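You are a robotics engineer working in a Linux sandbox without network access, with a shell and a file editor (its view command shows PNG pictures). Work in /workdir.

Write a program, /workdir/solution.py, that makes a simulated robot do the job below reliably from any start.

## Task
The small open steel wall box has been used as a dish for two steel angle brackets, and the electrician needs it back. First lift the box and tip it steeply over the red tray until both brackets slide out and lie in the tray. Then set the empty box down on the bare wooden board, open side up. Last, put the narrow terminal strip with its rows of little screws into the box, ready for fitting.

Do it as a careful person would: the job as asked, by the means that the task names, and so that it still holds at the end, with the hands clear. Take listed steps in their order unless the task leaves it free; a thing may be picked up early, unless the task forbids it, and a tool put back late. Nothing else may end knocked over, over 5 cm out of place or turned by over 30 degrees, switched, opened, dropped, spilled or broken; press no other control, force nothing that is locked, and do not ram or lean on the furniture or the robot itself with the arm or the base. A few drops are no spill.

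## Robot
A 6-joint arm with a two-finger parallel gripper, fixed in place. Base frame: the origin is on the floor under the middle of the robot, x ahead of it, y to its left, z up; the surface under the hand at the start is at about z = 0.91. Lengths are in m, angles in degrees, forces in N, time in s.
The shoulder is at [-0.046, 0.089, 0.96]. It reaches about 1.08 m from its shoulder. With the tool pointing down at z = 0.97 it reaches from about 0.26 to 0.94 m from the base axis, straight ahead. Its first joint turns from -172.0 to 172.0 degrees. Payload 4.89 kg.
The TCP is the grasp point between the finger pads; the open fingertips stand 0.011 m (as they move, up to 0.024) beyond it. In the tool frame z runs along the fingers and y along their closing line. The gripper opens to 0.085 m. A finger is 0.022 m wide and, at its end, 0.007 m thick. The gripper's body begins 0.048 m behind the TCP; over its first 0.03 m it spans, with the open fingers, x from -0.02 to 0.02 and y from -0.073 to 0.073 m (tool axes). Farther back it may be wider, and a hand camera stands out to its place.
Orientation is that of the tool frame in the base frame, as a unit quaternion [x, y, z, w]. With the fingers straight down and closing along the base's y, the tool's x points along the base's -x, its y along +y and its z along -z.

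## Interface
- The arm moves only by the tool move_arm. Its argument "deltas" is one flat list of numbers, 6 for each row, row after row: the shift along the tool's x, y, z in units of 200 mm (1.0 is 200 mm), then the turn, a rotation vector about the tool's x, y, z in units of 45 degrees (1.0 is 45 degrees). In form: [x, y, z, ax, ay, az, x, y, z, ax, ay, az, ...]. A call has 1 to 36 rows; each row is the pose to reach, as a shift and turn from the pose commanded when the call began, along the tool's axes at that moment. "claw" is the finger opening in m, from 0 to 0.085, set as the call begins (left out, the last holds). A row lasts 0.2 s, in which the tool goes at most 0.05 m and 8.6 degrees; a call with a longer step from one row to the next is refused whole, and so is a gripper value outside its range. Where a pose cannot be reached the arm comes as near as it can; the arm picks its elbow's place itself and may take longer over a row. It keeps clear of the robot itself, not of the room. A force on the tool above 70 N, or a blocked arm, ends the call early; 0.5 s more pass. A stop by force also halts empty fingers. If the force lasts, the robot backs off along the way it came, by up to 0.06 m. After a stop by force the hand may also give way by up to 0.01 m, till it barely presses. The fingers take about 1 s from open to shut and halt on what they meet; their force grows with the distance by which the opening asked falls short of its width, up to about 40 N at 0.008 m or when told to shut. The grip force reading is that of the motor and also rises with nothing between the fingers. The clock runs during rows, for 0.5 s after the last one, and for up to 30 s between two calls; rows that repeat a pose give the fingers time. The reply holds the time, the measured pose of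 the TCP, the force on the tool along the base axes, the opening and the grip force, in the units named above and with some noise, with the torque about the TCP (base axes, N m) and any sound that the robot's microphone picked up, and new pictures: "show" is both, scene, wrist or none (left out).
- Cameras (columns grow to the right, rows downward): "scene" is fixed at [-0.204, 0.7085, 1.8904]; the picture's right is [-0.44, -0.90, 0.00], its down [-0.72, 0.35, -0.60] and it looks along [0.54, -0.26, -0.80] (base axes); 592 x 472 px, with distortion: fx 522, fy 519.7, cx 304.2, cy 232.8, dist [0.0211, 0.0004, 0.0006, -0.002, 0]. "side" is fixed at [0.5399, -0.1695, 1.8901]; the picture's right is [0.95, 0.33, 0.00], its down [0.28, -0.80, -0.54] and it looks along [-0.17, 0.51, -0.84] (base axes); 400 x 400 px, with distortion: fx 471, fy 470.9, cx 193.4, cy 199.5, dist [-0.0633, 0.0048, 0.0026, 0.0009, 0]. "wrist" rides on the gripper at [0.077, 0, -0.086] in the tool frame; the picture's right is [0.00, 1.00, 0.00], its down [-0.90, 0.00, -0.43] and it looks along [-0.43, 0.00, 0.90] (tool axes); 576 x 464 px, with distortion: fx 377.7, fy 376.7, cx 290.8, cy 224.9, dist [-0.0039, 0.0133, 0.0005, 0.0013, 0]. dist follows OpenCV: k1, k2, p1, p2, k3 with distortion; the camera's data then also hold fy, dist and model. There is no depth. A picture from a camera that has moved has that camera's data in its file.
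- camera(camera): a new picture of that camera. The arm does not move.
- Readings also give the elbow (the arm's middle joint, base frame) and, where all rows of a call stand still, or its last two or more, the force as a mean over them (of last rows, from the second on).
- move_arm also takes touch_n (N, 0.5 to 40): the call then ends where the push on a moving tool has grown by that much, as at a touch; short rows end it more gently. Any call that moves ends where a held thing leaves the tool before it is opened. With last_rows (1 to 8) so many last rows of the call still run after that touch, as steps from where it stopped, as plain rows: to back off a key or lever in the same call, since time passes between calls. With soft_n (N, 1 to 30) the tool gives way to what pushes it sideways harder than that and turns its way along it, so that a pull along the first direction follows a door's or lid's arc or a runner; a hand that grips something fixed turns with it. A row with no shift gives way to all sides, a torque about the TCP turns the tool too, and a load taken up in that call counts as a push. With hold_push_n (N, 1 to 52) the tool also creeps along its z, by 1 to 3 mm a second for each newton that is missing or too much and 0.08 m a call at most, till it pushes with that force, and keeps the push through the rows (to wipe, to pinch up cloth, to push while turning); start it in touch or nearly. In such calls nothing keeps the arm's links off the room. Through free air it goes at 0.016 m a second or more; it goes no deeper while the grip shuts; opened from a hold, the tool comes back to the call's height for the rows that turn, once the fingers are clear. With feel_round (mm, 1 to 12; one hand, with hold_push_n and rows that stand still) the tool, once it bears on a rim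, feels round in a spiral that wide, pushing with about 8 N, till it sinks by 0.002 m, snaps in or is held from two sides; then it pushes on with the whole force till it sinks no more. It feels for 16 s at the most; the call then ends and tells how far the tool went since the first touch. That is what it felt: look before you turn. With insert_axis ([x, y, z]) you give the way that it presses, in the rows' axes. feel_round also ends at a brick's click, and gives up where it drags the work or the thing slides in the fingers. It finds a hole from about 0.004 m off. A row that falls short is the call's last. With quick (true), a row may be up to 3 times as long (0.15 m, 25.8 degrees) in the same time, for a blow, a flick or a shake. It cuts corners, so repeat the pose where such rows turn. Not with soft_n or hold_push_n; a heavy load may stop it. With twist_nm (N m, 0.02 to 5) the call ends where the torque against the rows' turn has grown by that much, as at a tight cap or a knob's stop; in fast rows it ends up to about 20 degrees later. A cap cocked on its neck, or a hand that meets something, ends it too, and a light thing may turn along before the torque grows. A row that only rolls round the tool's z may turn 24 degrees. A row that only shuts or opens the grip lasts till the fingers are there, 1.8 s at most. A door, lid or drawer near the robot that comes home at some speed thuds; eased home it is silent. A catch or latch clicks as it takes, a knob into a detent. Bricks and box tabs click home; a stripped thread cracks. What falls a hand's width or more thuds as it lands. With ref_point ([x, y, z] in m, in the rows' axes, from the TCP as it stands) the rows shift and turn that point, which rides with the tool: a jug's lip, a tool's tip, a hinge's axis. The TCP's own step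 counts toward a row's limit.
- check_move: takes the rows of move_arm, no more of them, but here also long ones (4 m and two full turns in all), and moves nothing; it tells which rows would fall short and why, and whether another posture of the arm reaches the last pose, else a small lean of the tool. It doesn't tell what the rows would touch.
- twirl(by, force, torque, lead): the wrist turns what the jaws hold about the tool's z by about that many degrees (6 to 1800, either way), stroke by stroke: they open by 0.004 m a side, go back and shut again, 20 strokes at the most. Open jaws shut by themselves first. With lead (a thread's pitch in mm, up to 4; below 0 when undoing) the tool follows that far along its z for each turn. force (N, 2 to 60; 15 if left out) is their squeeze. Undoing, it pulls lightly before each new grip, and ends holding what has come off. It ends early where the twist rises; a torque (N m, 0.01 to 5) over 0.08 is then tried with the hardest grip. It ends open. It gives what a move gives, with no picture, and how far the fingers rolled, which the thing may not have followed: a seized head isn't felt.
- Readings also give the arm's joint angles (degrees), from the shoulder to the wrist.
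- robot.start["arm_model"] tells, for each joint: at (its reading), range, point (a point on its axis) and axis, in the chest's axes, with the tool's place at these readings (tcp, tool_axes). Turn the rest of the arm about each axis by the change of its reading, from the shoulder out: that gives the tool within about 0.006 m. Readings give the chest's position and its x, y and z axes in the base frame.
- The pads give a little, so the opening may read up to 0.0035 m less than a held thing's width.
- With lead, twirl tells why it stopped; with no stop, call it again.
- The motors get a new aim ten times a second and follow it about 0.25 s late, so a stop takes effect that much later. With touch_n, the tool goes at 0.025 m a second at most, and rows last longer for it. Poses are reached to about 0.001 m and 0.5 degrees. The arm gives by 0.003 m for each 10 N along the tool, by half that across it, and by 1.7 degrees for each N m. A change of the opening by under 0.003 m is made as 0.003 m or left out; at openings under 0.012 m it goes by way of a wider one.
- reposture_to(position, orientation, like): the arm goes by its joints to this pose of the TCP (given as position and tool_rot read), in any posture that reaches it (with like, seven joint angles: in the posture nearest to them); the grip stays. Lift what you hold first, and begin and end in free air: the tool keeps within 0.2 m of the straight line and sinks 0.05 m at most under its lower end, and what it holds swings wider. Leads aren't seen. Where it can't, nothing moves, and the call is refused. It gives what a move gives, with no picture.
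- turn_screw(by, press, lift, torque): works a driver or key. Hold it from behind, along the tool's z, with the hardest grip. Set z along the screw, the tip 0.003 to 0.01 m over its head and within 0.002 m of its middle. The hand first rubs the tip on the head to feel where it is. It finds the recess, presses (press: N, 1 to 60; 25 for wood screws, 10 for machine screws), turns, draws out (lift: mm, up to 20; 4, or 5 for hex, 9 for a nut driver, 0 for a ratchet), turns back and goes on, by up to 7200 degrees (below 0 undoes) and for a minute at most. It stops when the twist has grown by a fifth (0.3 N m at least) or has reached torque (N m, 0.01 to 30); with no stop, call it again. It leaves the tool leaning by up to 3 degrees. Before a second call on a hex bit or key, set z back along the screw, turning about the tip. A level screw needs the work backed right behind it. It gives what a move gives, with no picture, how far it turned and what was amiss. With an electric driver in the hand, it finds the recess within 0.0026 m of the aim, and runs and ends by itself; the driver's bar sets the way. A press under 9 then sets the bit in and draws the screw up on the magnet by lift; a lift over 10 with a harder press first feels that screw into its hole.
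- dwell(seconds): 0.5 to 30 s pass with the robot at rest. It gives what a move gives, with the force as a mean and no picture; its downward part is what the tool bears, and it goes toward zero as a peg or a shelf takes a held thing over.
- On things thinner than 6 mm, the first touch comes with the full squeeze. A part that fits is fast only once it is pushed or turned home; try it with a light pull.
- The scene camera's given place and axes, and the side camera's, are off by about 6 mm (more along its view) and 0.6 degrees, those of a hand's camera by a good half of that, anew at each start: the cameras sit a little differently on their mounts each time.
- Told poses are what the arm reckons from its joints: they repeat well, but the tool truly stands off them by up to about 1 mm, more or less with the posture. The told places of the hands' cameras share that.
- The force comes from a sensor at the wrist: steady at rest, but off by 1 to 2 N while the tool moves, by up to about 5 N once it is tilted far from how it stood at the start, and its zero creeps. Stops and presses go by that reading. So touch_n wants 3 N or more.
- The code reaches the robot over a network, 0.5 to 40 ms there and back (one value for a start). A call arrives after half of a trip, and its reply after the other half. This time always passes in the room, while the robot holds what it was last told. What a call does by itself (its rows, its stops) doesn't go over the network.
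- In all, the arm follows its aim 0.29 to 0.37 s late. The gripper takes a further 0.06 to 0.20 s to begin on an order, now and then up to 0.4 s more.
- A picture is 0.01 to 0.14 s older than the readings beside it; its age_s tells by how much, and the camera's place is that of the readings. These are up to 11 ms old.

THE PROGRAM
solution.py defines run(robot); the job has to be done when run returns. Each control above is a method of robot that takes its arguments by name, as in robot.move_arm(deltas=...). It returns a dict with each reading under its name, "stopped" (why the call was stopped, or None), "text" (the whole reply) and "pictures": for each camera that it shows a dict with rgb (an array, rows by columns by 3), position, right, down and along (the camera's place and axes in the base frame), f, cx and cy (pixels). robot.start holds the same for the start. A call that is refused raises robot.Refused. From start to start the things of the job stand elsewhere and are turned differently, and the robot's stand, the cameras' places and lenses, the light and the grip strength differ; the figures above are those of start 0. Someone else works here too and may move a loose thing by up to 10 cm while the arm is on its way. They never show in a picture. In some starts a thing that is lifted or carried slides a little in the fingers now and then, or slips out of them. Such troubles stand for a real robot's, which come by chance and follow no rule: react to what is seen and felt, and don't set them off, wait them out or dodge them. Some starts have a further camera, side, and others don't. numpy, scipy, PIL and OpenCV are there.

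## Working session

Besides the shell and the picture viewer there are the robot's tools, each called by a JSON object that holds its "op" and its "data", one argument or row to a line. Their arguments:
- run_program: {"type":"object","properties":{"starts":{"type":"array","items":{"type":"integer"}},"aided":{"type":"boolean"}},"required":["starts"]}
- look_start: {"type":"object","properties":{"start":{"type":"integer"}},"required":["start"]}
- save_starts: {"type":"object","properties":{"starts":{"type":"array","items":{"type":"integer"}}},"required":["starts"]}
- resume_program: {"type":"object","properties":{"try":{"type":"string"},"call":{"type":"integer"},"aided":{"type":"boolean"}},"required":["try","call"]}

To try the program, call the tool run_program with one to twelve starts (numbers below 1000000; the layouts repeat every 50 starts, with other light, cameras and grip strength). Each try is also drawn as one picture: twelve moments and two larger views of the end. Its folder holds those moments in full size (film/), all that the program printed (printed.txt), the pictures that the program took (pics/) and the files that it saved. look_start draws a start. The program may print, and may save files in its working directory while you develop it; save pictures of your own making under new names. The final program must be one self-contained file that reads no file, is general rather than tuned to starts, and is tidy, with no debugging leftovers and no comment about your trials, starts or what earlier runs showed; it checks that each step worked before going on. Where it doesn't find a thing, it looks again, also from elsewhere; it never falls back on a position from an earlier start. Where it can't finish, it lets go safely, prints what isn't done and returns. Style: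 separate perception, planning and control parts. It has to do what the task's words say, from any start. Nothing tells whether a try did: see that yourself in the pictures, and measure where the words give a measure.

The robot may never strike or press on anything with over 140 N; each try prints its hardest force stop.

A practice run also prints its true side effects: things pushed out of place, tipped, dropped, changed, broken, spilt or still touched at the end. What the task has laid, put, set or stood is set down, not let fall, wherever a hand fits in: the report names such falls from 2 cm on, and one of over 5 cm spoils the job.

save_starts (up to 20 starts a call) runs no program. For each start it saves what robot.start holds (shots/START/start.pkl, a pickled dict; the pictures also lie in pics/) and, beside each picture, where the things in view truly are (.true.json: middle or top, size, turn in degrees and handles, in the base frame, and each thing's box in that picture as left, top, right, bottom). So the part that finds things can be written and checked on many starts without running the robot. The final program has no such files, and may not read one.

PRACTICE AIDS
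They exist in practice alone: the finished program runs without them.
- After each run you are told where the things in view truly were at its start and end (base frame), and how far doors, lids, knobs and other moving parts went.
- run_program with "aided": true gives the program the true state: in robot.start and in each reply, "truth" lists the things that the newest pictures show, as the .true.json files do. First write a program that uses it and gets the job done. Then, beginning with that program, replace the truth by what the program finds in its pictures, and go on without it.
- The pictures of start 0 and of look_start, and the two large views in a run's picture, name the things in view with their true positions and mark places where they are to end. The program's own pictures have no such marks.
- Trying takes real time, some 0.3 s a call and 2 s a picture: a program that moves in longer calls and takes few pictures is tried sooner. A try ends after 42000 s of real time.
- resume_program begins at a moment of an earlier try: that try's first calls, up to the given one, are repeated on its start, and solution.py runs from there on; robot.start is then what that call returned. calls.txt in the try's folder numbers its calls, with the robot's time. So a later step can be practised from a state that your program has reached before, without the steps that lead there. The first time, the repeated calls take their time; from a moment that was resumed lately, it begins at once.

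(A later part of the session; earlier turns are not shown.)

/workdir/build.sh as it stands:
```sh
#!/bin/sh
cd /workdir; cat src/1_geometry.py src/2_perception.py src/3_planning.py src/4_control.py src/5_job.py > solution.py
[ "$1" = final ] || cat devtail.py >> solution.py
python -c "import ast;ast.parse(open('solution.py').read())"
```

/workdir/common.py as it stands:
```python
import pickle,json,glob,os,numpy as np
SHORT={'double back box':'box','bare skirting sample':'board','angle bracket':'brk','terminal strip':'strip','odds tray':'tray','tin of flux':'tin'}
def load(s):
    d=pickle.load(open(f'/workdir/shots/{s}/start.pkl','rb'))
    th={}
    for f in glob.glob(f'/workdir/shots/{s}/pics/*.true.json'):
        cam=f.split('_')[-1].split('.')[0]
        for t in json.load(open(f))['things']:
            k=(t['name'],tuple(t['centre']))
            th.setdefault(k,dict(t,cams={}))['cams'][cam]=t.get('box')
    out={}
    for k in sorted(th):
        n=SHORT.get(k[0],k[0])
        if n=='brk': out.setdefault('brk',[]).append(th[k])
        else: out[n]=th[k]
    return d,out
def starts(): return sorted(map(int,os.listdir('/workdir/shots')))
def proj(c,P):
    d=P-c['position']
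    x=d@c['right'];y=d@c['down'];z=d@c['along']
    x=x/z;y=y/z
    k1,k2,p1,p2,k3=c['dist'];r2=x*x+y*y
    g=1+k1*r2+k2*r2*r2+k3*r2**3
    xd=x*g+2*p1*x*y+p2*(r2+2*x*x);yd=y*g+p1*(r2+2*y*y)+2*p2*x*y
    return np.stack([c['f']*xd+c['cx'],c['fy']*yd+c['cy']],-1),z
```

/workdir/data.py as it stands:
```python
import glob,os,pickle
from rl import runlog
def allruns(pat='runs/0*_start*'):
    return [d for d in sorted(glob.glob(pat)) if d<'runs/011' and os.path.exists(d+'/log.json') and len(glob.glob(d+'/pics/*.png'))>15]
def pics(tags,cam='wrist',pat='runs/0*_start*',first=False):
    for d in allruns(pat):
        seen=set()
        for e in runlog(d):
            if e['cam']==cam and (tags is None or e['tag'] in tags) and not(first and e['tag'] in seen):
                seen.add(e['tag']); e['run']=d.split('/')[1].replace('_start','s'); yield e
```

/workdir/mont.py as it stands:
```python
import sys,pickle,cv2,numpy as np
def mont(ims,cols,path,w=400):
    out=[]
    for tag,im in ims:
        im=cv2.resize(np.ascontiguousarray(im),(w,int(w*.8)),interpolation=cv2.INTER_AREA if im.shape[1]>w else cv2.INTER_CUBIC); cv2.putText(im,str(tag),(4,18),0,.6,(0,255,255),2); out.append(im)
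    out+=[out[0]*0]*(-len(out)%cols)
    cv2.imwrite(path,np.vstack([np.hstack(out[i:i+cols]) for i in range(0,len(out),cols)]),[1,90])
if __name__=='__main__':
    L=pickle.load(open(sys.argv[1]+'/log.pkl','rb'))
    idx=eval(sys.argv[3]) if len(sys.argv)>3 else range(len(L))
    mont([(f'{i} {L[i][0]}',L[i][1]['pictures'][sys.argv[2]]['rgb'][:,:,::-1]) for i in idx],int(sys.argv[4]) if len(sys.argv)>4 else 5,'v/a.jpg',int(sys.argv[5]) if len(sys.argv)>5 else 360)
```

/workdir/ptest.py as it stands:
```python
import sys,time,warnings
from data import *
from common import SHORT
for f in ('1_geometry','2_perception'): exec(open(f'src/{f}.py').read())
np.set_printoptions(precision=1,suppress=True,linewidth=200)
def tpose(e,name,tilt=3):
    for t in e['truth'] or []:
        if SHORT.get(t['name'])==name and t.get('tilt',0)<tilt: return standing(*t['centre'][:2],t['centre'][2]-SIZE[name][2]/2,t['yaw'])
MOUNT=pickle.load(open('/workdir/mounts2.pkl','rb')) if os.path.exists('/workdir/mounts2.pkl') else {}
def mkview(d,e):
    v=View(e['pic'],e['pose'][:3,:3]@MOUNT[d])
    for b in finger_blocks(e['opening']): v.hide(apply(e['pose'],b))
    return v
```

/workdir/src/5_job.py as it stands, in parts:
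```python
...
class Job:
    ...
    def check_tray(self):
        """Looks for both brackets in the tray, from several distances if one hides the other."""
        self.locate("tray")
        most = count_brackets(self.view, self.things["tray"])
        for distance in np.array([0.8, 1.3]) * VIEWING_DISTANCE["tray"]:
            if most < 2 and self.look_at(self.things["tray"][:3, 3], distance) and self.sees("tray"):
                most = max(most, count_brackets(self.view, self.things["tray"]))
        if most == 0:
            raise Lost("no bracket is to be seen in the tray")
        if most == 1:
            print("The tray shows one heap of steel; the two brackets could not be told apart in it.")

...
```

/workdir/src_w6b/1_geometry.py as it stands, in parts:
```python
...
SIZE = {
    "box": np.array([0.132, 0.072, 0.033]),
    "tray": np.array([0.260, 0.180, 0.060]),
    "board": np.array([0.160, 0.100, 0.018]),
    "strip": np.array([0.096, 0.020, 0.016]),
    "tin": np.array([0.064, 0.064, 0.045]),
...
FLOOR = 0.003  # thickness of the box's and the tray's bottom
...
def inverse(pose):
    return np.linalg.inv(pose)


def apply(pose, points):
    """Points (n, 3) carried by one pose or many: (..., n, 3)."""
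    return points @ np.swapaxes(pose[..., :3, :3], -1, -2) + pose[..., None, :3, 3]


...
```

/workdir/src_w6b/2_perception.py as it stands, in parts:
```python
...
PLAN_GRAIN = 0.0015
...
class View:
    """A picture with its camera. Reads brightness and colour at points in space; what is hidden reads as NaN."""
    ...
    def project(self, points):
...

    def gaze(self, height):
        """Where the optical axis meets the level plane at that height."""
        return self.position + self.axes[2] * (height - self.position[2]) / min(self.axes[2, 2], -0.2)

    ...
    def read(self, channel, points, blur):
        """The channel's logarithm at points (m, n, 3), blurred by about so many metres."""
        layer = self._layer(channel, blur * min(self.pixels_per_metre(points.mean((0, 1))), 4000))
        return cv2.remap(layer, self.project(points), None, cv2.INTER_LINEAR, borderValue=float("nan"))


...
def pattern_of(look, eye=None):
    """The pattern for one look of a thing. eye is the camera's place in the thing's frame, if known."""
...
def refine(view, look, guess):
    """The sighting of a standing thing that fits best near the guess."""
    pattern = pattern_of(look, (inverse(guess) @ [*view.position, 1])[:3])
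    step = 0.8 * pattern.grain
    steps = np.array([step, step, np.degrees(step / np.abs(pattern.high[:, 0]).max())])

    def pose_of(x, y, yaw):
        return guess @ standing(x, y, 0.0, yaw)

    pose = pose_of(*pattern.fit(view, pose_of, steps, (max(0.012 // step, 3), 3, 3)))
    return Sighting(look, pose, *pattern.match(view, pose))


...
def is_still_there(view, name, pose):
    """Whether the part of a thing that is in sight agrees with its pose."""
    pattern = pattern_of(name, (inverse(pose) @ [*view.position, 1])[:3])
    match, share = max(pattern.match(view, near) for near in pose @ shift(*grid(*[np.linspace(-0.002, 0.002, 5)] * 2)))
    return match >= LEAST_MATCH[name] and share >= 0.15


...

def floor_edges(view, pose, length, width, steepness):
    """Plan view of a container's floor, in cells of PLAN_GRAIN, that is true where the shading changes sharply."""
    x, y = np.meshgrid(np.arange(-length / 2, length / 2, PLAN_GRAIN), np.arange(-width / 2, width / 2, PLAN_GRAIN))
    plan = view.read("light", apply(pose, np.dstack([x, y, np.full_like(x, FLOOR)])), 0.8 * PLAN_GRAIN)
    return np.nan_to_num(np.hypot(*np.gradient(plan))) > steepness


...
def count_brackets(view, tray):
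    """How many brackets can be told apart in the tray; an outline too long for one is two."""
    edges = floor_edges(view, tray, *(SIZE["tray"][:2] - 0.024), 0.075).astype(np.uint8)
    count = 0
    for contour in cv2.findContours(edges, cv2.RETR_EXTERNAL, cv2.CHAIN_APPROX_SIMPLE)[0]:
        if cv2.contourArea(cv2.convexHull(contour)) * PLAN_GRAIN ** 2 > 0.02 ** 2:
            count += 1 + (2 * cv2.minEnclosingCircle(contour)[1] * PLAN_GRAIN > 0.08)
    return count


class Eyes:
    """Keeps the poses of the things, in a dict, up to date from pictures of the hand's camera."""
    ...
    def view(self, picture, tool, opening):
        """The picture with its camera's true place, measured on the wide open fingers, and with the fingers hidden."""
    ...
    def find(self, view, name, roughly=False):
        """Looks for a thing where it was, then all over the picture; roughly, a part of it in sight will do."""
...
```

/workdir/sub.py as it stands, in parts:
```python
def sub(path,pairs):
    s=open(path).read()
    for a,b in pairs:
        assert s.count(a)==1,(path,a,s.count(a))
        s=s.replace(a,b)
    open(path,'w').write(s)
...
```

```bash
cd /workdir && ls runs/029_start42/pics | tail -12 && python - <<'EOF'
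import cv2,numpy as np
ims=[cv2.imread(f'runs/029_start42/pics/{n}_wrist.png') for n in ('090','093','097')]
cv2.imwrite('v/c42.png',np.hstack(ims))
EOF
grep -n "count" -r t*.py | head; cat lib.py | head -60; ls runs | cut -d_ -f1 | uniq -c
```

```text
071_wrist.json
071_wrist.png
078_wrist.json
078_wrist.png
087_wrist.json
087_wrist.png
090_wrist.json
090_wrist.png
093_wrist.json
093_wrist.png
097_wrist.json
097_wrist.png
t10.py:18:        if e['tag'] in('see_tray','end_tray') and tpose(e,'tray') is not None: c.append(int(count_brackets(E.view(e['pic'],e['pose'],e['opening']),tpose(e,'tray'))))
t15.py:21:on_counter = np.array([cv2.pointPolygonTest(hull, tuple(map(float, s[:2, 3])), True) > 0.03 for s in spots])
t15.py:24:g1 = self.clearance(regrasp, room, WIDE_OPEN, near_counter=True)
t15.py:26:g2=self.clearance(poses, room, WIDE_OPEN, ld, near_counter=True)
t15.py:28:print(on_counter.sum(),(g1>0).sum(),(g2>0).sum(),sl.sum(),(on_counter&(g1>0)).sum(),(on_counter&(g1>0)&(g2>0)).sum(),(on_counter&sl&(g2>0)).sum())
t15.py:29:ok=on_counter&(g1>0)&(g2>0)
t18.py:7:        for counts in ((9,0,9,0,12,0),(2,1,2,0,2,0)):
t18.py:8:            b=pat.fit(v,pose_of,np.array([0.0016, 0.0008, 0.0016, 1, 1.5, 1]),counts); p=pose_of(*b)
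t18.py:10:            if e['n']==39: ims.append((str(counts),draw(v,pat,p,230)))
t42.py:17:      print('  ',where,np.bincount(res))
exec(open('/workdir/ptest.py').read())
from mont import mont
ims=[]
def draw(v,pat,p,crop=110):
    K=3; im=cv2.resize(np.clip(v.picture['rgb'][:,:,::-1]*1.3,0,255).astype(np.uint8),None,fx=K,fy=K,interpolation=cv2.INTER_CUBIC)
    im[cv2.resize(v.hidden,None,fx=K,fy=K)>0,0]=160
    for P,c in((pat.high,(0,255,0)),(pat.low,(255,0,255))):
        for uv in (v.project(apply(p,P))+.5)*K: cv2.circle(im,tuple(uv.astype(int).tolist()),2,c,-1)
    c=((v.project(p[:3,3]))*K).astype(int); h=crop*K; w=int(h*1.25); im=cv2.copyMakeBorder(im,h,h,w,w,0); return im[max(c[1],0):c[1]+2*h,max(c[0],0):c[0]+2*w]
def get(d,n): return [e for e in runlog(d) if e['n']==n][0]

def views(d):
    E=Eyes({})
    for e in runlog(d):
        if e['cam']=='wrist' and e['n']>0: yield e,E.view(e['pic'],e['pose'],e['opening'])
      1 003
      1 004
      2 005
      3 006
      3 007
      8 008
     10 009
     12 010
      2 011
      2 012
     12 013
     12 014
     12 015
      1 016
      2 017
      2 018
      8 019
      2 020
      4 021
      4 022
      4 023
     12 024
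      6 025
      6 026
      6 027
     12 028
     10 029
      1 030
      1 031
      1 032
      2 033
     12 034
```

View /workdir/v/c42.png

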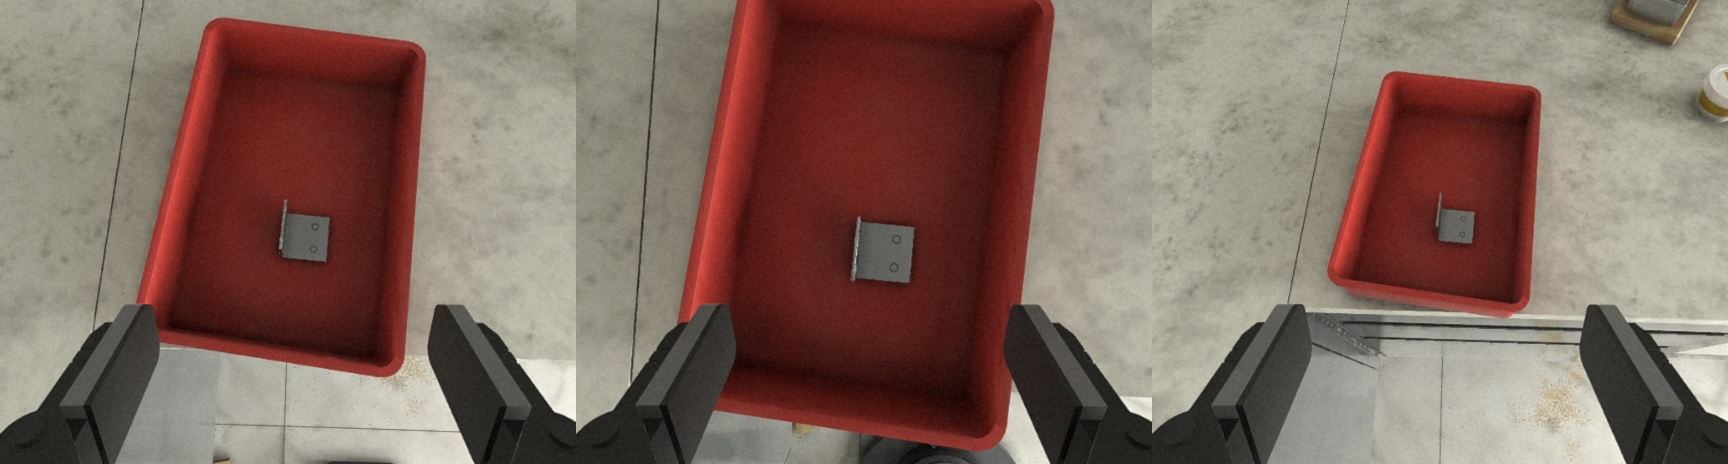

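```bash
cd /workdir && cat ptest.py | head -40; cat rl.py | head -40; cat t10.py; cat judge.py; ls runs/029_start42
```

```text
import sys,time,warnings
from data import *
from common import SHORT
for f in ('1_geometry','2_perception'): exec(open(f'src/{f}.py').read())
np.set_printoptions(precision=1,suppress=True,linewidth=200)
def tpose(e,name,tilt=3):
    for t in e['truth'] or []:
        if SHORT.get(t['name'])==name and t.get('tilt',0)<tilt: return standing(*t['centre'][:2],t['centre'][2]-SIZE[name][2]/2,t['yaw'])
MOUNT=pickle.load(open('/workdir/mounts2.pkl','rb')) if os.path.exists('/workdir/mounts2.pkl') else {}
def mkview(d,e):
    v=View(e['pic'],e['pose'][:3,:3]@MOUNT[d])
    for b in finger_blocks(e['opening']): v.hide(apply(e['pose'],b))
    return v
"""load a logged run: list of dicts with tag, cam, picture, truth, pose"""
import json,glob,os,cv2,numpy as np
from scipy.spatial.transform import Rotation
from common import SHORT
def runlog(d):
    log=json.load(open(d+'/log.json')); files=sorted(glob.glob(d+'/pics/*.png')); out=[]; rep=log[0]['rep']
    queue={c:[f for f in files if f.endswith(c+'.png')] for c in('wrist','scene','side')}
    for e in log:
        if 'position' in e['rep']: rep=e['rep']
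        for c in e['cams']:
            if not queue[c]: continue
            f=queue[c].pop(0); p=json.load(open(f[:-4]+'.json')); p={k:(np.array(v) if isinstance(v,list) else v) for k,v in p.items()}
            p['rgb']=cv2.imread(f)[:,:,::-1].copy(); pose=np.eye(4); pose[:3,3]=rep['position']; pose[:3,:3]=Rotation.from_quat(rep['tool_rot']).as_matrix()
            out.append(dict(tag=e['tag'],cam=c,pic=p,truth=e['rep'].get('truth'),pose=pose,opening=rep['opening'],n=e['n'],file=f))
    return out
if __name__=='__main__':
    import sys; from mont import mont
    L=[e for e in runlog(sys.argv[1]) if e['cam']==sys.argv[2]]
    mont([(f"{e['n']} {e['tag']}",e['pic']['rgb'][:,:,::-1]) for e in L],int(sys.argv[3]) if len(sys.argv)>3 else 5,'v/a.jpg',int(sys.argv[4]) if len(sys.argv)>4 else 380)
exec(open('/workdir/ptest.py').read())
from multiprocessing import Pool
cv2.setNumThreads(1)
def job(d):
    T={}; E=Eyes(T); out=[]; k=0; TT={}
    L=[e for e in runlog(d) if e['cam']=='wrist']
    for e in L:
        for n in LEAST_SHARE:
            if n not in TT and tpose(e,n) is not None: TT[n]=tpose(e,n)
    for e in L:
        if e['tag']!='survey': continue
        k+=1; v=E.view(e['pic'],e['pose'],e['opening'])
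        for n in LEAST_SHARE:
            if n not in T and E.find(v,n,True):
                er=apart(T[n],TT[n])[0]; out.append(f"{n}@{k}"+(f"!{er*1000:.0f}" if er>.004 else ''))
    c=[]
    for e in L:
        if e['tag'] in('see_tray','end_tray') and tpose(e,'tray') is not None: c.append(int(count_brackets(E.view(e['pic'],e['pose'],e['opening']),tpose(e,'tray'))))
    return f"{d[5:]} {k} {' '.join(out)} MISSING {[n for n in LEAST_SHARE if n not in T]} mount {(np.median(E.mount_errors,0)-MOUNT[d])*1000 if E.mount_errors else None} {len(E.mount_errors)} brk {c}"
for r in Pool(2).map(job,allruns()): print(r)
"""summary of traces: python judge.py 013"""
import sys,glob,re
for d in sorted(glob.glob(f'runs/{sys.argv[1]}_*')):
    t=open(d+'/trace.txt').read().split('\n'); odd=[]; tag=''
    for l in t:
        if l.startswith('#'): tag=' '.join(l.split()[:2])
        if 'CHECK' in l or 'in_hand' in l and 'None' in l or 'confirm' in l and 'False' in l or 'left the' in l or 'blocked' in l: odd.append(tag+':'+(l.strip()[:28] if l[0]!='#' else 'CHECK' if 'CHECK' in l else 'STOP'))
        m=re.search(r'in_hand (\w+) \[(.*)\]',l)
        if m and (max(abs(float(x)) for x in m[2].split(',')[:3])>5 or float(m[2].split(',')[3])>6): odd.append(tag.split()[0]+f' slid {m[1]} [{m[2]}]')
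        if re.search(r'find \w+ no',l) and 'locate' in tag: odd.append(tag.split()[0]+l[4:])
    print(d[9:],'; '.join(odd)[:900])
calls.txt
film
film.png
pics
printed.txt
solution.py
```

```bash
cd /workdir && cat > t48.py <<'EOF'
exec(open('/workdir/ptest.py').read())
import glob, json, pickle
from multiprocessing import Pool
cv2.setNumThreads(1)
def job(d):
    out=[]
    for f in sorted(glob.glob(d+'/pics/*wrist.png'))[-3:][::-1]:
        p=json.load(open(f[:-4]+'.json')); p={k:(np.array(v) if isinstance(v,list) else v) for k,v in p.items()}
        p['rgb']=cv2.imread(f)[:,:,::-1].copy()
        v=View(p); T={}; E=Eyes(T)
        if E.find(v,'tray') and np.linalg.norm(v.project(T['tray'][:3,3])-[290,200])<130: out.append((f,p,T['tray']))
        else: break
    return out
D=[d for d in sorted(glob.glob('runs/0*')) if 13<=int(d[5:8])<=33]
R=sum(Pool(2).map(job,D),[]); pickle.dump(R,open('trayset.pkl','wb')); print(len(D),len(R))
print(np.bincount([count_brackets(View(p),t) for f,p,t in R]))
EOF
time python t48.py
```

```text
120 77
[ 0  3 48 10  9  4  3]
real	0m23.040s
user	0m42.993s
sys	0m0.796s
```

```bash
cd /workdir && sed -i 's/\[290,200\])<130/[290,150])<170/' t48.py && python t48.py && cat > t49.py <<'EOF'
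exec(open('/workdir/ptest.py').read())
import pickle
R=pickle.load(open('trayset.pkl','rb')); ims=[]
for f,p,t in R[::2][:48]:
    v=View(p); x,y=np.meshgrid(np.arange(-.13,.13,.0012),np.arange(-.09,.09,.0012))
    uv=v.project(apply(t,np.dstack([x,y,np.full_like(x,FLOOR)])))
    im=cv2.remap(p['rgb'][:,:,::-1].copy(),uv,None,cv2.INTER_LINEAR)
    im=np.clip(im*1.4,0,255).astype(np.uint8)
    cv2.putText(im,f[6:].split('/')[0].replace('start','')+f' n{count_brackets(v,t)}',(2,12),0,.45,(255,255,255)); ims.append(im)
while len(ims)%8: ims.append(0*ims[0])
cv2.imwrite('v/a.jpg',np.vstack([np.hstack(ims[i:i+8]) for i in range(0,len(ims),8)]))
EOF
python t49.py
```

```text
120 77
[ 0  3 48 10  9  4  3]
```

View /workdir/v/a.jpg

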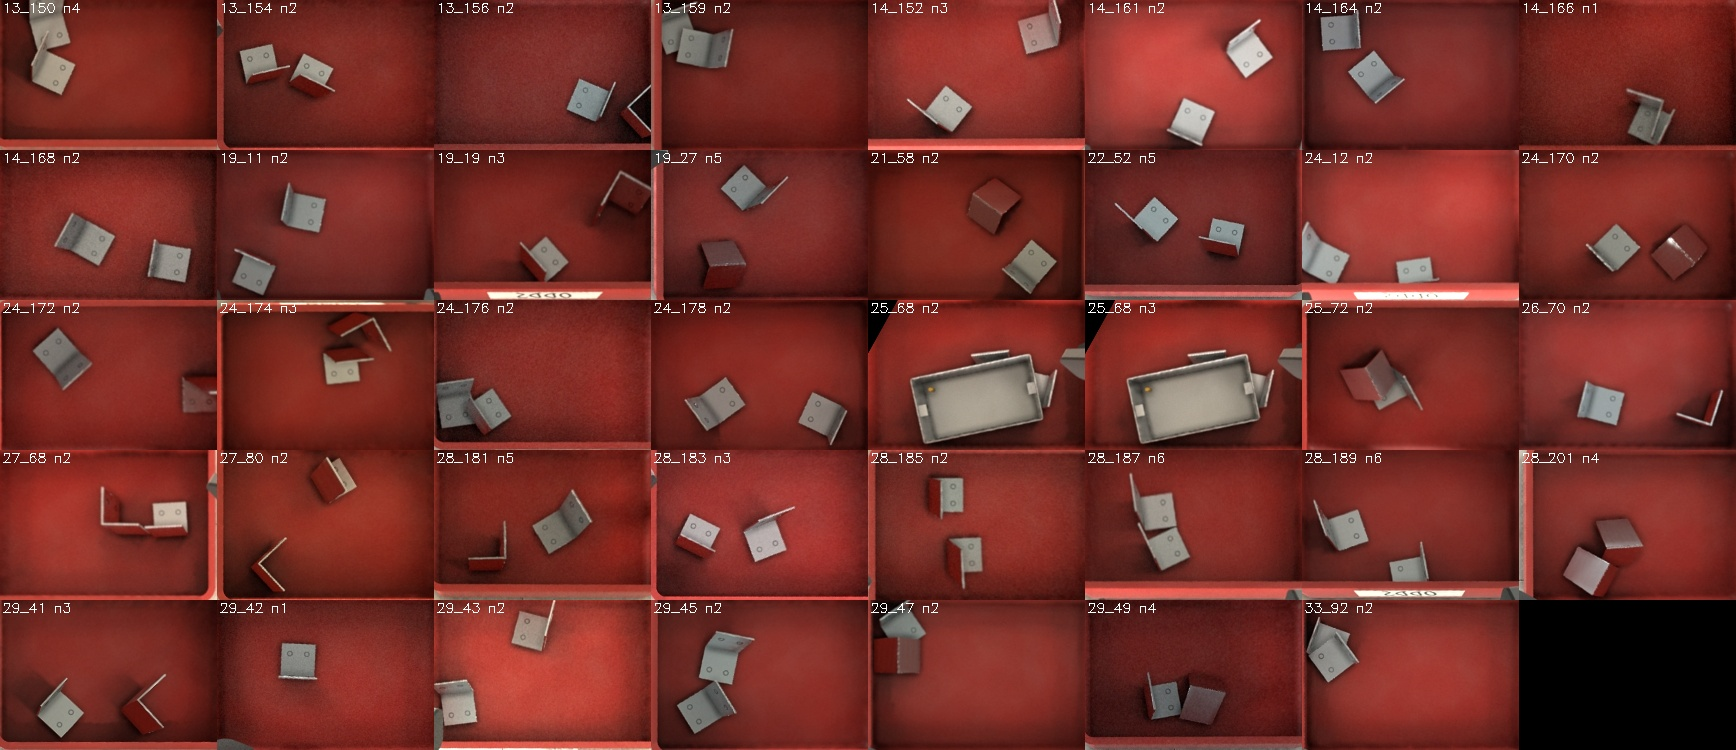

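```bash
cd /workdir && cat > /tmp/e2.py <<'EOF'
from sub import *
sub('src/2_perception.py',[
('''def floor_edges(view, pose, length, width, steepness):
    """Plan view of a container's floor, in cells of PLAN_GRAIN, that is true where the shading changes sharply."""
    x, y = np.meshgrid(np.arange(-length / 2, length / 2, PLAN_GRAIN), np.arange(-width / 2, width / 2, PLAN_GRAIN))
    plan = view.read("light", apply(pose, np.dstack([x, y, np.full_like(x, FLOOR)])), 0.8 * PLAN_GRAIN)
    return np.nan_to_num(np.hypot(*np.gradient(plan))) > steepness
''','''def floor_edges(view, pose, length, width, steepness, wall=0.0):
    """Plan view of a container's floor, in cells of PLAN_GRAIN, that is true where the shading changes sharply.

    What lies behind a wall of the given height round that floor is left out.
    """
    x, y = np.meshgrid(np.arange(-length / 2, length / 2, PLAN_GRAIN), np.arange(-width / 2, width / 2, PLAN_GRAIN))
    floor, eye = np.dstack([x, y, np.full_like(x, FLOOR)]), seen_from(view, pose)
    in_sight = np.all(np.abs(floor + (eye - floor) * wall / eye[2])[..., :2] <= (length / 2, width / 2), -1)
    plan = view.read("light", apply(pose, floor), 0.8 * PLAN_GRAIN)
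    return in_sight & (np.nan_to_num(np.hypot(*np.gradient(plan))) > steepness)
'''),
("0.024), 0.075).astype","0.024), 0.075, SIZE[\"tray\"][2]).astype"),
("seen_from(view, pose)","view.eye_in(pose)"),
("pattern_of(look, (inverse(guess) @ [*view.position, 1])[:3])","pattern_of(look, view.eye_in(guess))"),
("pattern_of(name, (inverse(pose) @ [*view.position, 1])[:3])","pattern_of(name, view.eye_in(pose))"),
('''    def gaze(self, height):''','''    def eye_in(self, frame):
        """The camera's place in that frame."""
        return (inverse(frame) @ [*self.position, 1])[:3]

    def gaze(self, height):'''),
])
sub('src/5_job.py',[
('print("The tray shows one heap of steel; the two brackets could not be told apart in it.")',
 'print("Only one bracket can be made out in the tray: the other lies on it, or else it has missed the tray.")'),
])
EOF
PYTHONPATH=. python /tmp/e2.py && python - <<'EOF'
exec(open('/workdir/ptest.py').read())
import pickle
R=pickle.load(open('trayset.pkl','rb'))
c=[int(count_brackets(View(p),t)) for f,p,t in R]; print(np.bincount(c))
for (f,p,t),k in zip(R,c):
    if k!=2: print(f,k)
EOF
```

```text
[ 0  8 57 10  2]
runs/013_start160/pics/123_wrist.png 1
runs/014_start152/pics/099_wrist.png 3
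runs/014_start165/pics/087_wrist.png 1
runs/014_start166/pics/105_wrist.png 1
runs/019_start27/pics/092_wrist.png 3
runs/022_start52/pics/113_wrist.png 3
runs/025_start68/pics/090_wrist.png 3
runs/025_start68/pics/087_wrist.png 3
runs/025_start71/pics/182_wrist.png 4
runs/025_start73/pics/210_wrist.png 1
runs/028_start181/pics/095_wrist.png 3
runs/028_start183/pics/086_wrist.png 3
runs/028_start186/pics/096_wrist.png 4
runs/028_start189/pics/105_wrist.png 3
runs/029_start41/pics/092_wrist.png 3
runs/029_start42/pics/097_wrist.png 1
runs/029_start42/pics/093_wrist.png 1
runs/029_start42/pics/090_wrist.png 1
runs/029_start46/pics/118_wrist.png 1
runs/029_start48/pics/104_wrist.png 3
```

```bash
cd /workdir && cat > t50.py <<'EOF'
exec(open('/workdir/ptest.py').read())
import pickle
R=pickle.load(open('trayset.pkl','rb')); ims=[]
for f,p,t in R:
    v=View(p); k=count_brackets(v,t)
    if k==2 or '025_' in f: continue
    L,W=SIZE['tray'][:2]-.024
    x,y=np.meshgrid(np.arange(-L/2,L/2,PLAN_GRAIN),np.arange(-W/2,W/2,PLAN_GRAIN))
    uv=v.project(apply(t,np.dstack([x,y,np.full_like(x,FLOOR)])))
    im=np.clip(cv2.remap(p['rgb'][:,:,::-1].copy(),uv,None,cv2.INTER_LINEAR)*1.4,0,255).astype(np.uint8)
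    e=floor_edges(v,t,L,W,.075,.06); im2=im.copy(); im2[e]=(0,255,0)
    im=cv2.resize(np.vstack([im,im2]),None,fx=1.3,fy=1.3)
    cv2.putText(im,f[6:].split('/')[0].replace('start','')+f' n{k}',(2,12),0,.45,(255,255,255)); ims.append(im)
while len(ims)%8: ims.append(0*ims[0])
cv2.imwrite('v/a.jpg',np.vstack([np.hstack(ims[i:i+8]) for i in range(0,len(ims),8)]))
EOF
python t50.py
```

```text
(no output)
```

View /workdir/v/a.jpg

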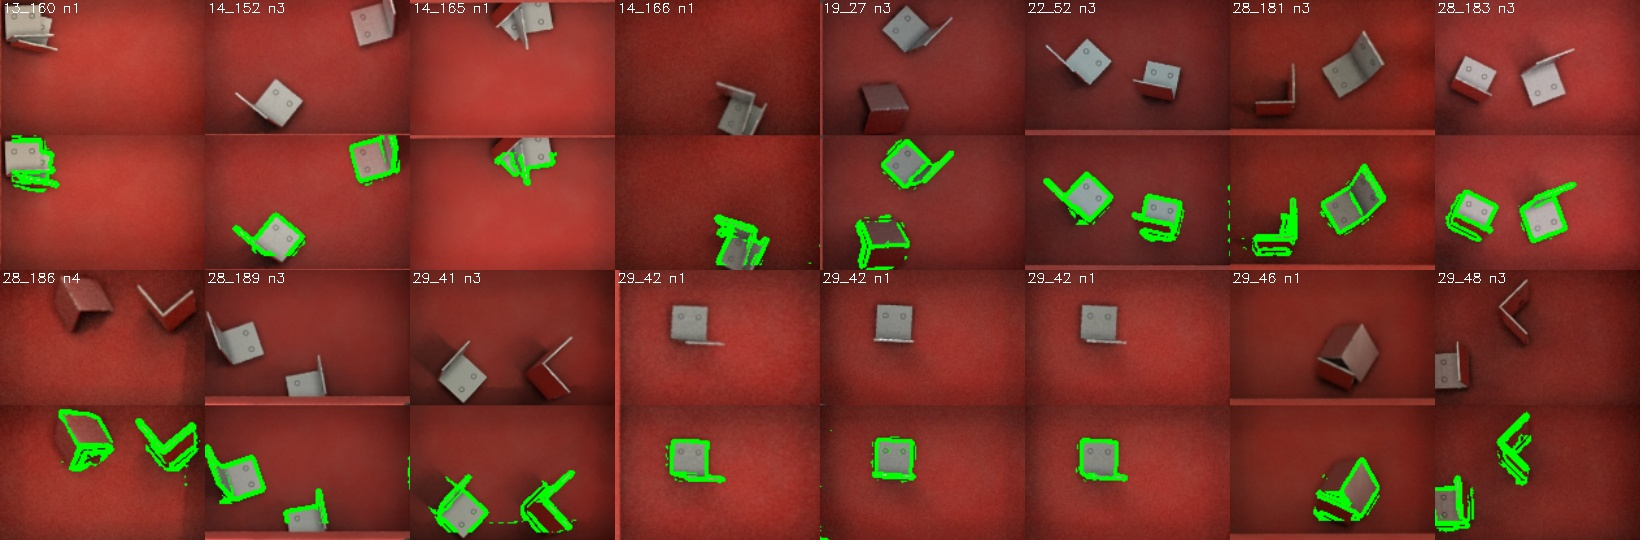

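```bash
cd /workdir && python - <<'EOF'
exec(open('/workdir/ptest.py').read())
import pickle
R=pickle.load(open('trayset.pkl','rb')); one=[];two=[]
for f,p,t in R:
    if '025_' in f or '029_start42' in f: continue
    e=floor_edges(View(p),t,*(SIZE['tray'][:2]-.024),.075,.06).astype(np.uint8)
    D=[(round(2*cv2.minEnclosingCircle(c)[1]*1.5),round(cv2.contourArea(cv2.convexHull(c))*2.25)) for c in cv2.findContours(e,cv2.RETR_EXTERNAL,cv2.CHAIN_APPROX_SIMPLE)[0] if cv2.contourArea(cv2.convexHull(c))*PLAN_GRAIN**2>.02**2]
    (one if len(D)>=2 else two).extend(D)
print(sorted(d for d,a in one)[-12:],sorted(a for d,a in one)[-12:]); print(sorted(two))
EOF
```

```text
[79, 79, 80, 80, 82, 83, 84, 84, 85, 85, 86, 86] [3177, 3198, 3200, 3203, 3229, 3234, 3267, 3290, 3324, 3347, 3462, 3585]
[(72, 1735), (76, 2848), (77, 3126), (79, 2661), (83, 3500), (84, 3210), (87, 4463), (90, 3518), (90, 3552), (92, 4125), (92, 4200), (96, 4407), (98, 4087), (103, 5317), (104, 4058), (106, 6216), (107, 5609), (108, 6026), (110, 5066), (111, 4993), (116, 6108), (122, 7636), (124, 5811), (127, 6915), (130, 6230), (131, 5733), (134, 6940), (141, 7981)]
```

```bash
cd /workdir && sed -i 's/PLAN_GRAIN > 0.08)/PLAN_GRAIN > 0.089)/' src/2_perception.py && grep -n "0.089" src/2_perception.py && awk 'length>125' src/*.py; cat src/[1-5]*.py devtail.py pourtail.py > solution.py; cat pourtail.py
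```

```text
414:            count += 1 + (2 * cv2.minEnclosingCircle(contour)[1] * PLAN_GRAIN > 0.089)

_run=run
class _Done(Exception): pass
def run(robot):
    def stop(s): raise _Done
    Job.stand_box=stop
    try: _run(robot)
    except _Done: pass
```

{"op": "run_program", "data": {
  "starts": [90,94,88,78,69,92],
  "aided": true
}}

```text
start 90: the program ran to its end; ended at 72 s after 46 calls; force stops 0; side effects: back box2 is still touched; picture: runs/035_start90/film.png
truly, at the start (base frame, m): double back box middle [0.496, 0.537, 0.926], turned 45.0 degrees; odds tray middle [0.519, 0.942, 0.94], turned 46.0 degrees; angle bracket middle [0.475, 0.515, 0.934], turned 45.0 degrees; angle bracket middle [0.517, 0.558, 0.934], turned 45.0 degrees; bare skirting sample middle [0.649, 0.777, 0.919], turned 145.0 degrees; terminal strip middle [0.526, 0.451, 0.918], turned 32.0 degrees
truly, at the end (base frame, m): double back box middle [0.507, 0.88, 1.003], turned 79.0 degrees; odds tray middle [0.518, 0.94, 0.94], turned 46.0 degrees; angle bracket middle [0.457, 0.855, 0.915], turned 45.0 degrees; angle bracket middle [0.494, 0.889, 0.915], turned 80.0 degrees; bare skirting sample middle [0.649, 0.777, 0.919], turned 145.0 degrees; terminal strip middle [0.526, 0.451, 0.918], turned 32.0 degrees; far top drawer middle [0.497, 0.686, 0.759], slid to 0.0 (shut 0.0, open 0.42); tin of flux middle [0.729, 0.501, 0.932], turned 45.0 degrees; far middle drawer middle [0.497, 0.686, 0.598], slid to 0.0 (shut 0.0, open 0.42)
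truly, parts that move: far top drawer slides from 0 (shut) to 420 (open) mm: 0 at the start, 0 to 0 on the way, 0 at the end; far middle drawer slides from 0 (shut) to 420 (open) mm: 0 at the start, 0 to 0 on the way, 0 at the end

start 94: the program ran to its end; ended at 58 s after 31 calls; force stops 0; side effects: back box2 is still touched; picture: runs/035_start94/film.png
truly, at the start (base frame, m): double back box middle [0.545, 0.658, 0.926], turned 45.0 degrees; odds tray middle [0.425, 0.952, 0.94], turned -147.0 degrees; angle bracket middle [0.524, 0.637, 0.934], turned 45.0 degrees; angle bracket middle [0.567, 0.679, 0.934], turned 45.0 degrees; bare skirting sample middle [0.671, 0.818, 0.919], turned 75.0 degrees; terminal strip middle [0.649, 0.496, 0.918], turned 112.0 degrees
truly, at the end (base frame, m): double back box middle [0.408, 0.907, 1.002], turned 68.0 degrees; odds tray middle [0.425, 0.952, 0.94], turned -147.0 degrees; angle bracket middle [0.392, 0.88, 0.934], turned -21.0 degrees; angle bracket middle [0.443, 0.901, 0.934], turned -166.0 degrees; bare skirting sample middle [0.671, 0.818, 0.919], turned 75.0 degrees; terminal strip middle [0.649, 0.496, 0.918], turned 112.0 degrees; far top drawer middle [0.497, 0.686, 0.759], slid to 0.0 (shut 0.0, open 0.42)
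truly, parts that move: far top drawer slides from 0 (shut) to 420 (open) mm: 0 at the start, 0 to 0 on the way, 0 at the end; far middle drawer slides from 0 (shut) to 420 (open) mm: 0 at the start, 0 to 0 on the way, 0 at the end

start 88: the program ran to its end; ended at 77 s after 36 calls; force stops 0; side effects: back box2 is still touched; picture: runs/035_start88/film.png
truly, at the start (base frame, m): double back box middle [0.434, 0.598, 0.926], turned 45.0 degrees; odds tray middle [0.49, 0.894, 0.94], turned -1.0 degrees; angle bracket middle [0.413, 0.577, 0.934], turned 45.0 degrees; angle bracket middle [0.456, 0.619, 0.934], turned 45.0 degrees; bare skirting sample middle [0.723, 0.711, 0.919], turned -32.0 degrees; terminal strip middle [0.583, 0.527, 0.918], turned -53.0 degrees
truly, at the end (base frame, m): double back box middle [0.434, 0.855, 1.004], turned 35.0 degrees; odds tray middle [0.489, 0.894, 0.94], turned -1.0 degrees; angle bracket middle [0.39, 0.852, 0.934], turned -39.0 degrees; angle bracket middle [0.428, 0.903, 0.915], turned -13.0 degrees; bare skirting sample middle [0.723, 0.711, 0.919], turned -32.0 degrees; terminal strip middle [0.583, 0.527, 0.918], turned -53.0 degrees; far top drawer middle [0.568, 0.615, 0.759], slid to 0.0 (shut 0.0, open 0.42); tin of flux middle [0.668, 0.563, 0.932], turned 45.0 degrees
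truly, parts that move: far top drawer slides from 0 (shut) to 420 (open) mm: 0 at the start, 0 to 0 on the way, 0 at the end; far middle drawer slides from 0 (shut) to 420 (open) mm: 0 at the start, 0 to 0 on the way, 0 at the end

start 78: the program ran to its end; ended at 95 s after 51 calls; force stops 0; side effects: back box2 is still touched; picture: runs/035_start78/film.png
truly, at the start (base frame, m): double back box middle [0.278, -0.401, 0.926], turned -45.0 degrees; odds tray middle [0.459, -0.24, 0.94], turned -35.0 degrees; angle bracket middle [0.257, -0.38, 0.934], turned -45.0 degrees; angle bracket middle [0.299, -0.422, 0.934], turned -45.0 degrees; bare skirting sample middle [0.625, -0.582, 0.919], turned 25.0 degrees; terminal strip middle [0.173, -0.559, 0.918], turned 1.0 degrees
truly, at the end (base frame, m): double back box middle [0.481, -0.258, 0.999], turned -39.0 degrees; odds tray middle [0.458, -0.238, 0.94], turned -35.0 degrees; angle bracket middle [0.433, -0.16, 0.934], turned 65.0 degrees; angle bracket middle [0.466, -0.275, 0.934], turned -62.0 degrees; bare skirting sample middle [0.625, -0.582, 0.919], turned 25.0 degrees; terminal strip middle [0.173, -0.559, 0.918], turned 1.0 degrees

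start 69: the program ran to its end; ended at 89 s after 44 calls; force stops 0; side effects: back box2 is still touched; picture: runs/035_start69/film.png
truly, at the start (base frame, m): double back box middle [0.435, 0.597, 0.926], turned 45.0 degrees; odds tray middle [0.398, 0.892, 0.94], turned -27.0 degrees; angle bracket middle [0.414, 0.576, 0.934], turned 45.0 degrees; angle bracket middle [0.456, 0.619, 0.934], turned 45.0 degrees; bare skirting sample middle [0.813, 0.642, 0.919], turned -126.0 degrees; terminal strip middle [0.55, 0.517, 0.918], turned -47.0 degrees
truly, at the end (base frame, m): double back box middle [0.393, 0.883, 1.002], turned 54.0 degrees; odds tray middle [0.398, 0.89, 0.94], turned -27.0 degrees; angle bracket middle [0.389, 0.856, 0.934], turned 79.0 degrees; angle bracket middle [0.414, 0.871, 0.934], turned 56.0 degrees; bare skirting sample middle [0.813, 0.642, 0.919], turned -126.0 degrees; terminal strip middle [0.55, 0.517, 0.918], turned -47.0 degrees; tin of flux middle [0.668, 0.562, 0.932], turned 45.0 degrees

start 92: the program ran to its end; ended at 111 s after 67 calls; force stops 0; side effects: back box2 is still touched; picture: runs/035_start92/film.png
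truly, at the start (base frame, m): double back box middle [0.472, 0.56, 0.926], turned 45.0 degrees; odds tray middle [0.352, 0.668, 0.94], turned 38.0 degrees; angle bracket middle [0.451, 0.539, 0.934], turned 45.0 degrees; angle bracket middle [0.494, 0.581, 0.934], turned 45.0 degrees; bare skirting sample middle [0.83, 0.693, 0.919], turned 14.0 degrees; terminal strip middle [0.52, 0.402, 0.918], turned 81.0 degrees
truly, at the end (base frame, m): double back box middle [0.335, 0.626, 0.997], turned 66.0 degrees; odds tray middle [0.352, 0.668, 0.94], turned 38.0 degrees; angle bracket middle [0.324, 0.603, 0.934], turned 151.0 degrees; angle bracket middle [0.318, 0.64, 0.915], turned 36.0 degrees; bare skirting sample middle [0.83, 0.693, 0.919], turned 14.0 degrees; terminal strip middle [0.52, 0.402, 0.918], turned 81.0 degrees; far top drawer middle [0.533, 0.651, 0.759], slid to 0.0 (shut 0.0, open 0.42); tin of flux middle [0.706, 0.525, 0.932], turned 45.0 degrees
truly, parts that move: far top drawer slides from 0 (shut) to 420 (open) mm: 0 at the start, 0 to 0 on the way, 0 at the end; far middle drawer slides from 0 (shut) to 420 (open) mm: 0 at the start, 0 to 0 on the way, 0 at the end
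Setback while trying to tip the brackets into the tray: the box slipped out of the fingers.
Setback while trying to tip the brackets into the tray: the box slipped out of the fingers.
```

```bash
cd /workdir && ./build.sh final && cp -r src src_w7 && wc -l solution.py && python -m pyflakes solution.py 2>&1 | head; grep -n "truth\|open(\|pickle\|trace" solution.py
```

```text
1526 solution.py
python3.13: No module named pyflakes
93:    trace = np.sum(a[..., :3, :3] * b[..., :3, :3], (-1, -2))
94:    return np.linalg.norm(a[..., :3, 3] - b[..., :3, 3], axis=-1), np.degrees(np.arccos(np.clip((trace - 1) / 2, -1, 1)))
```

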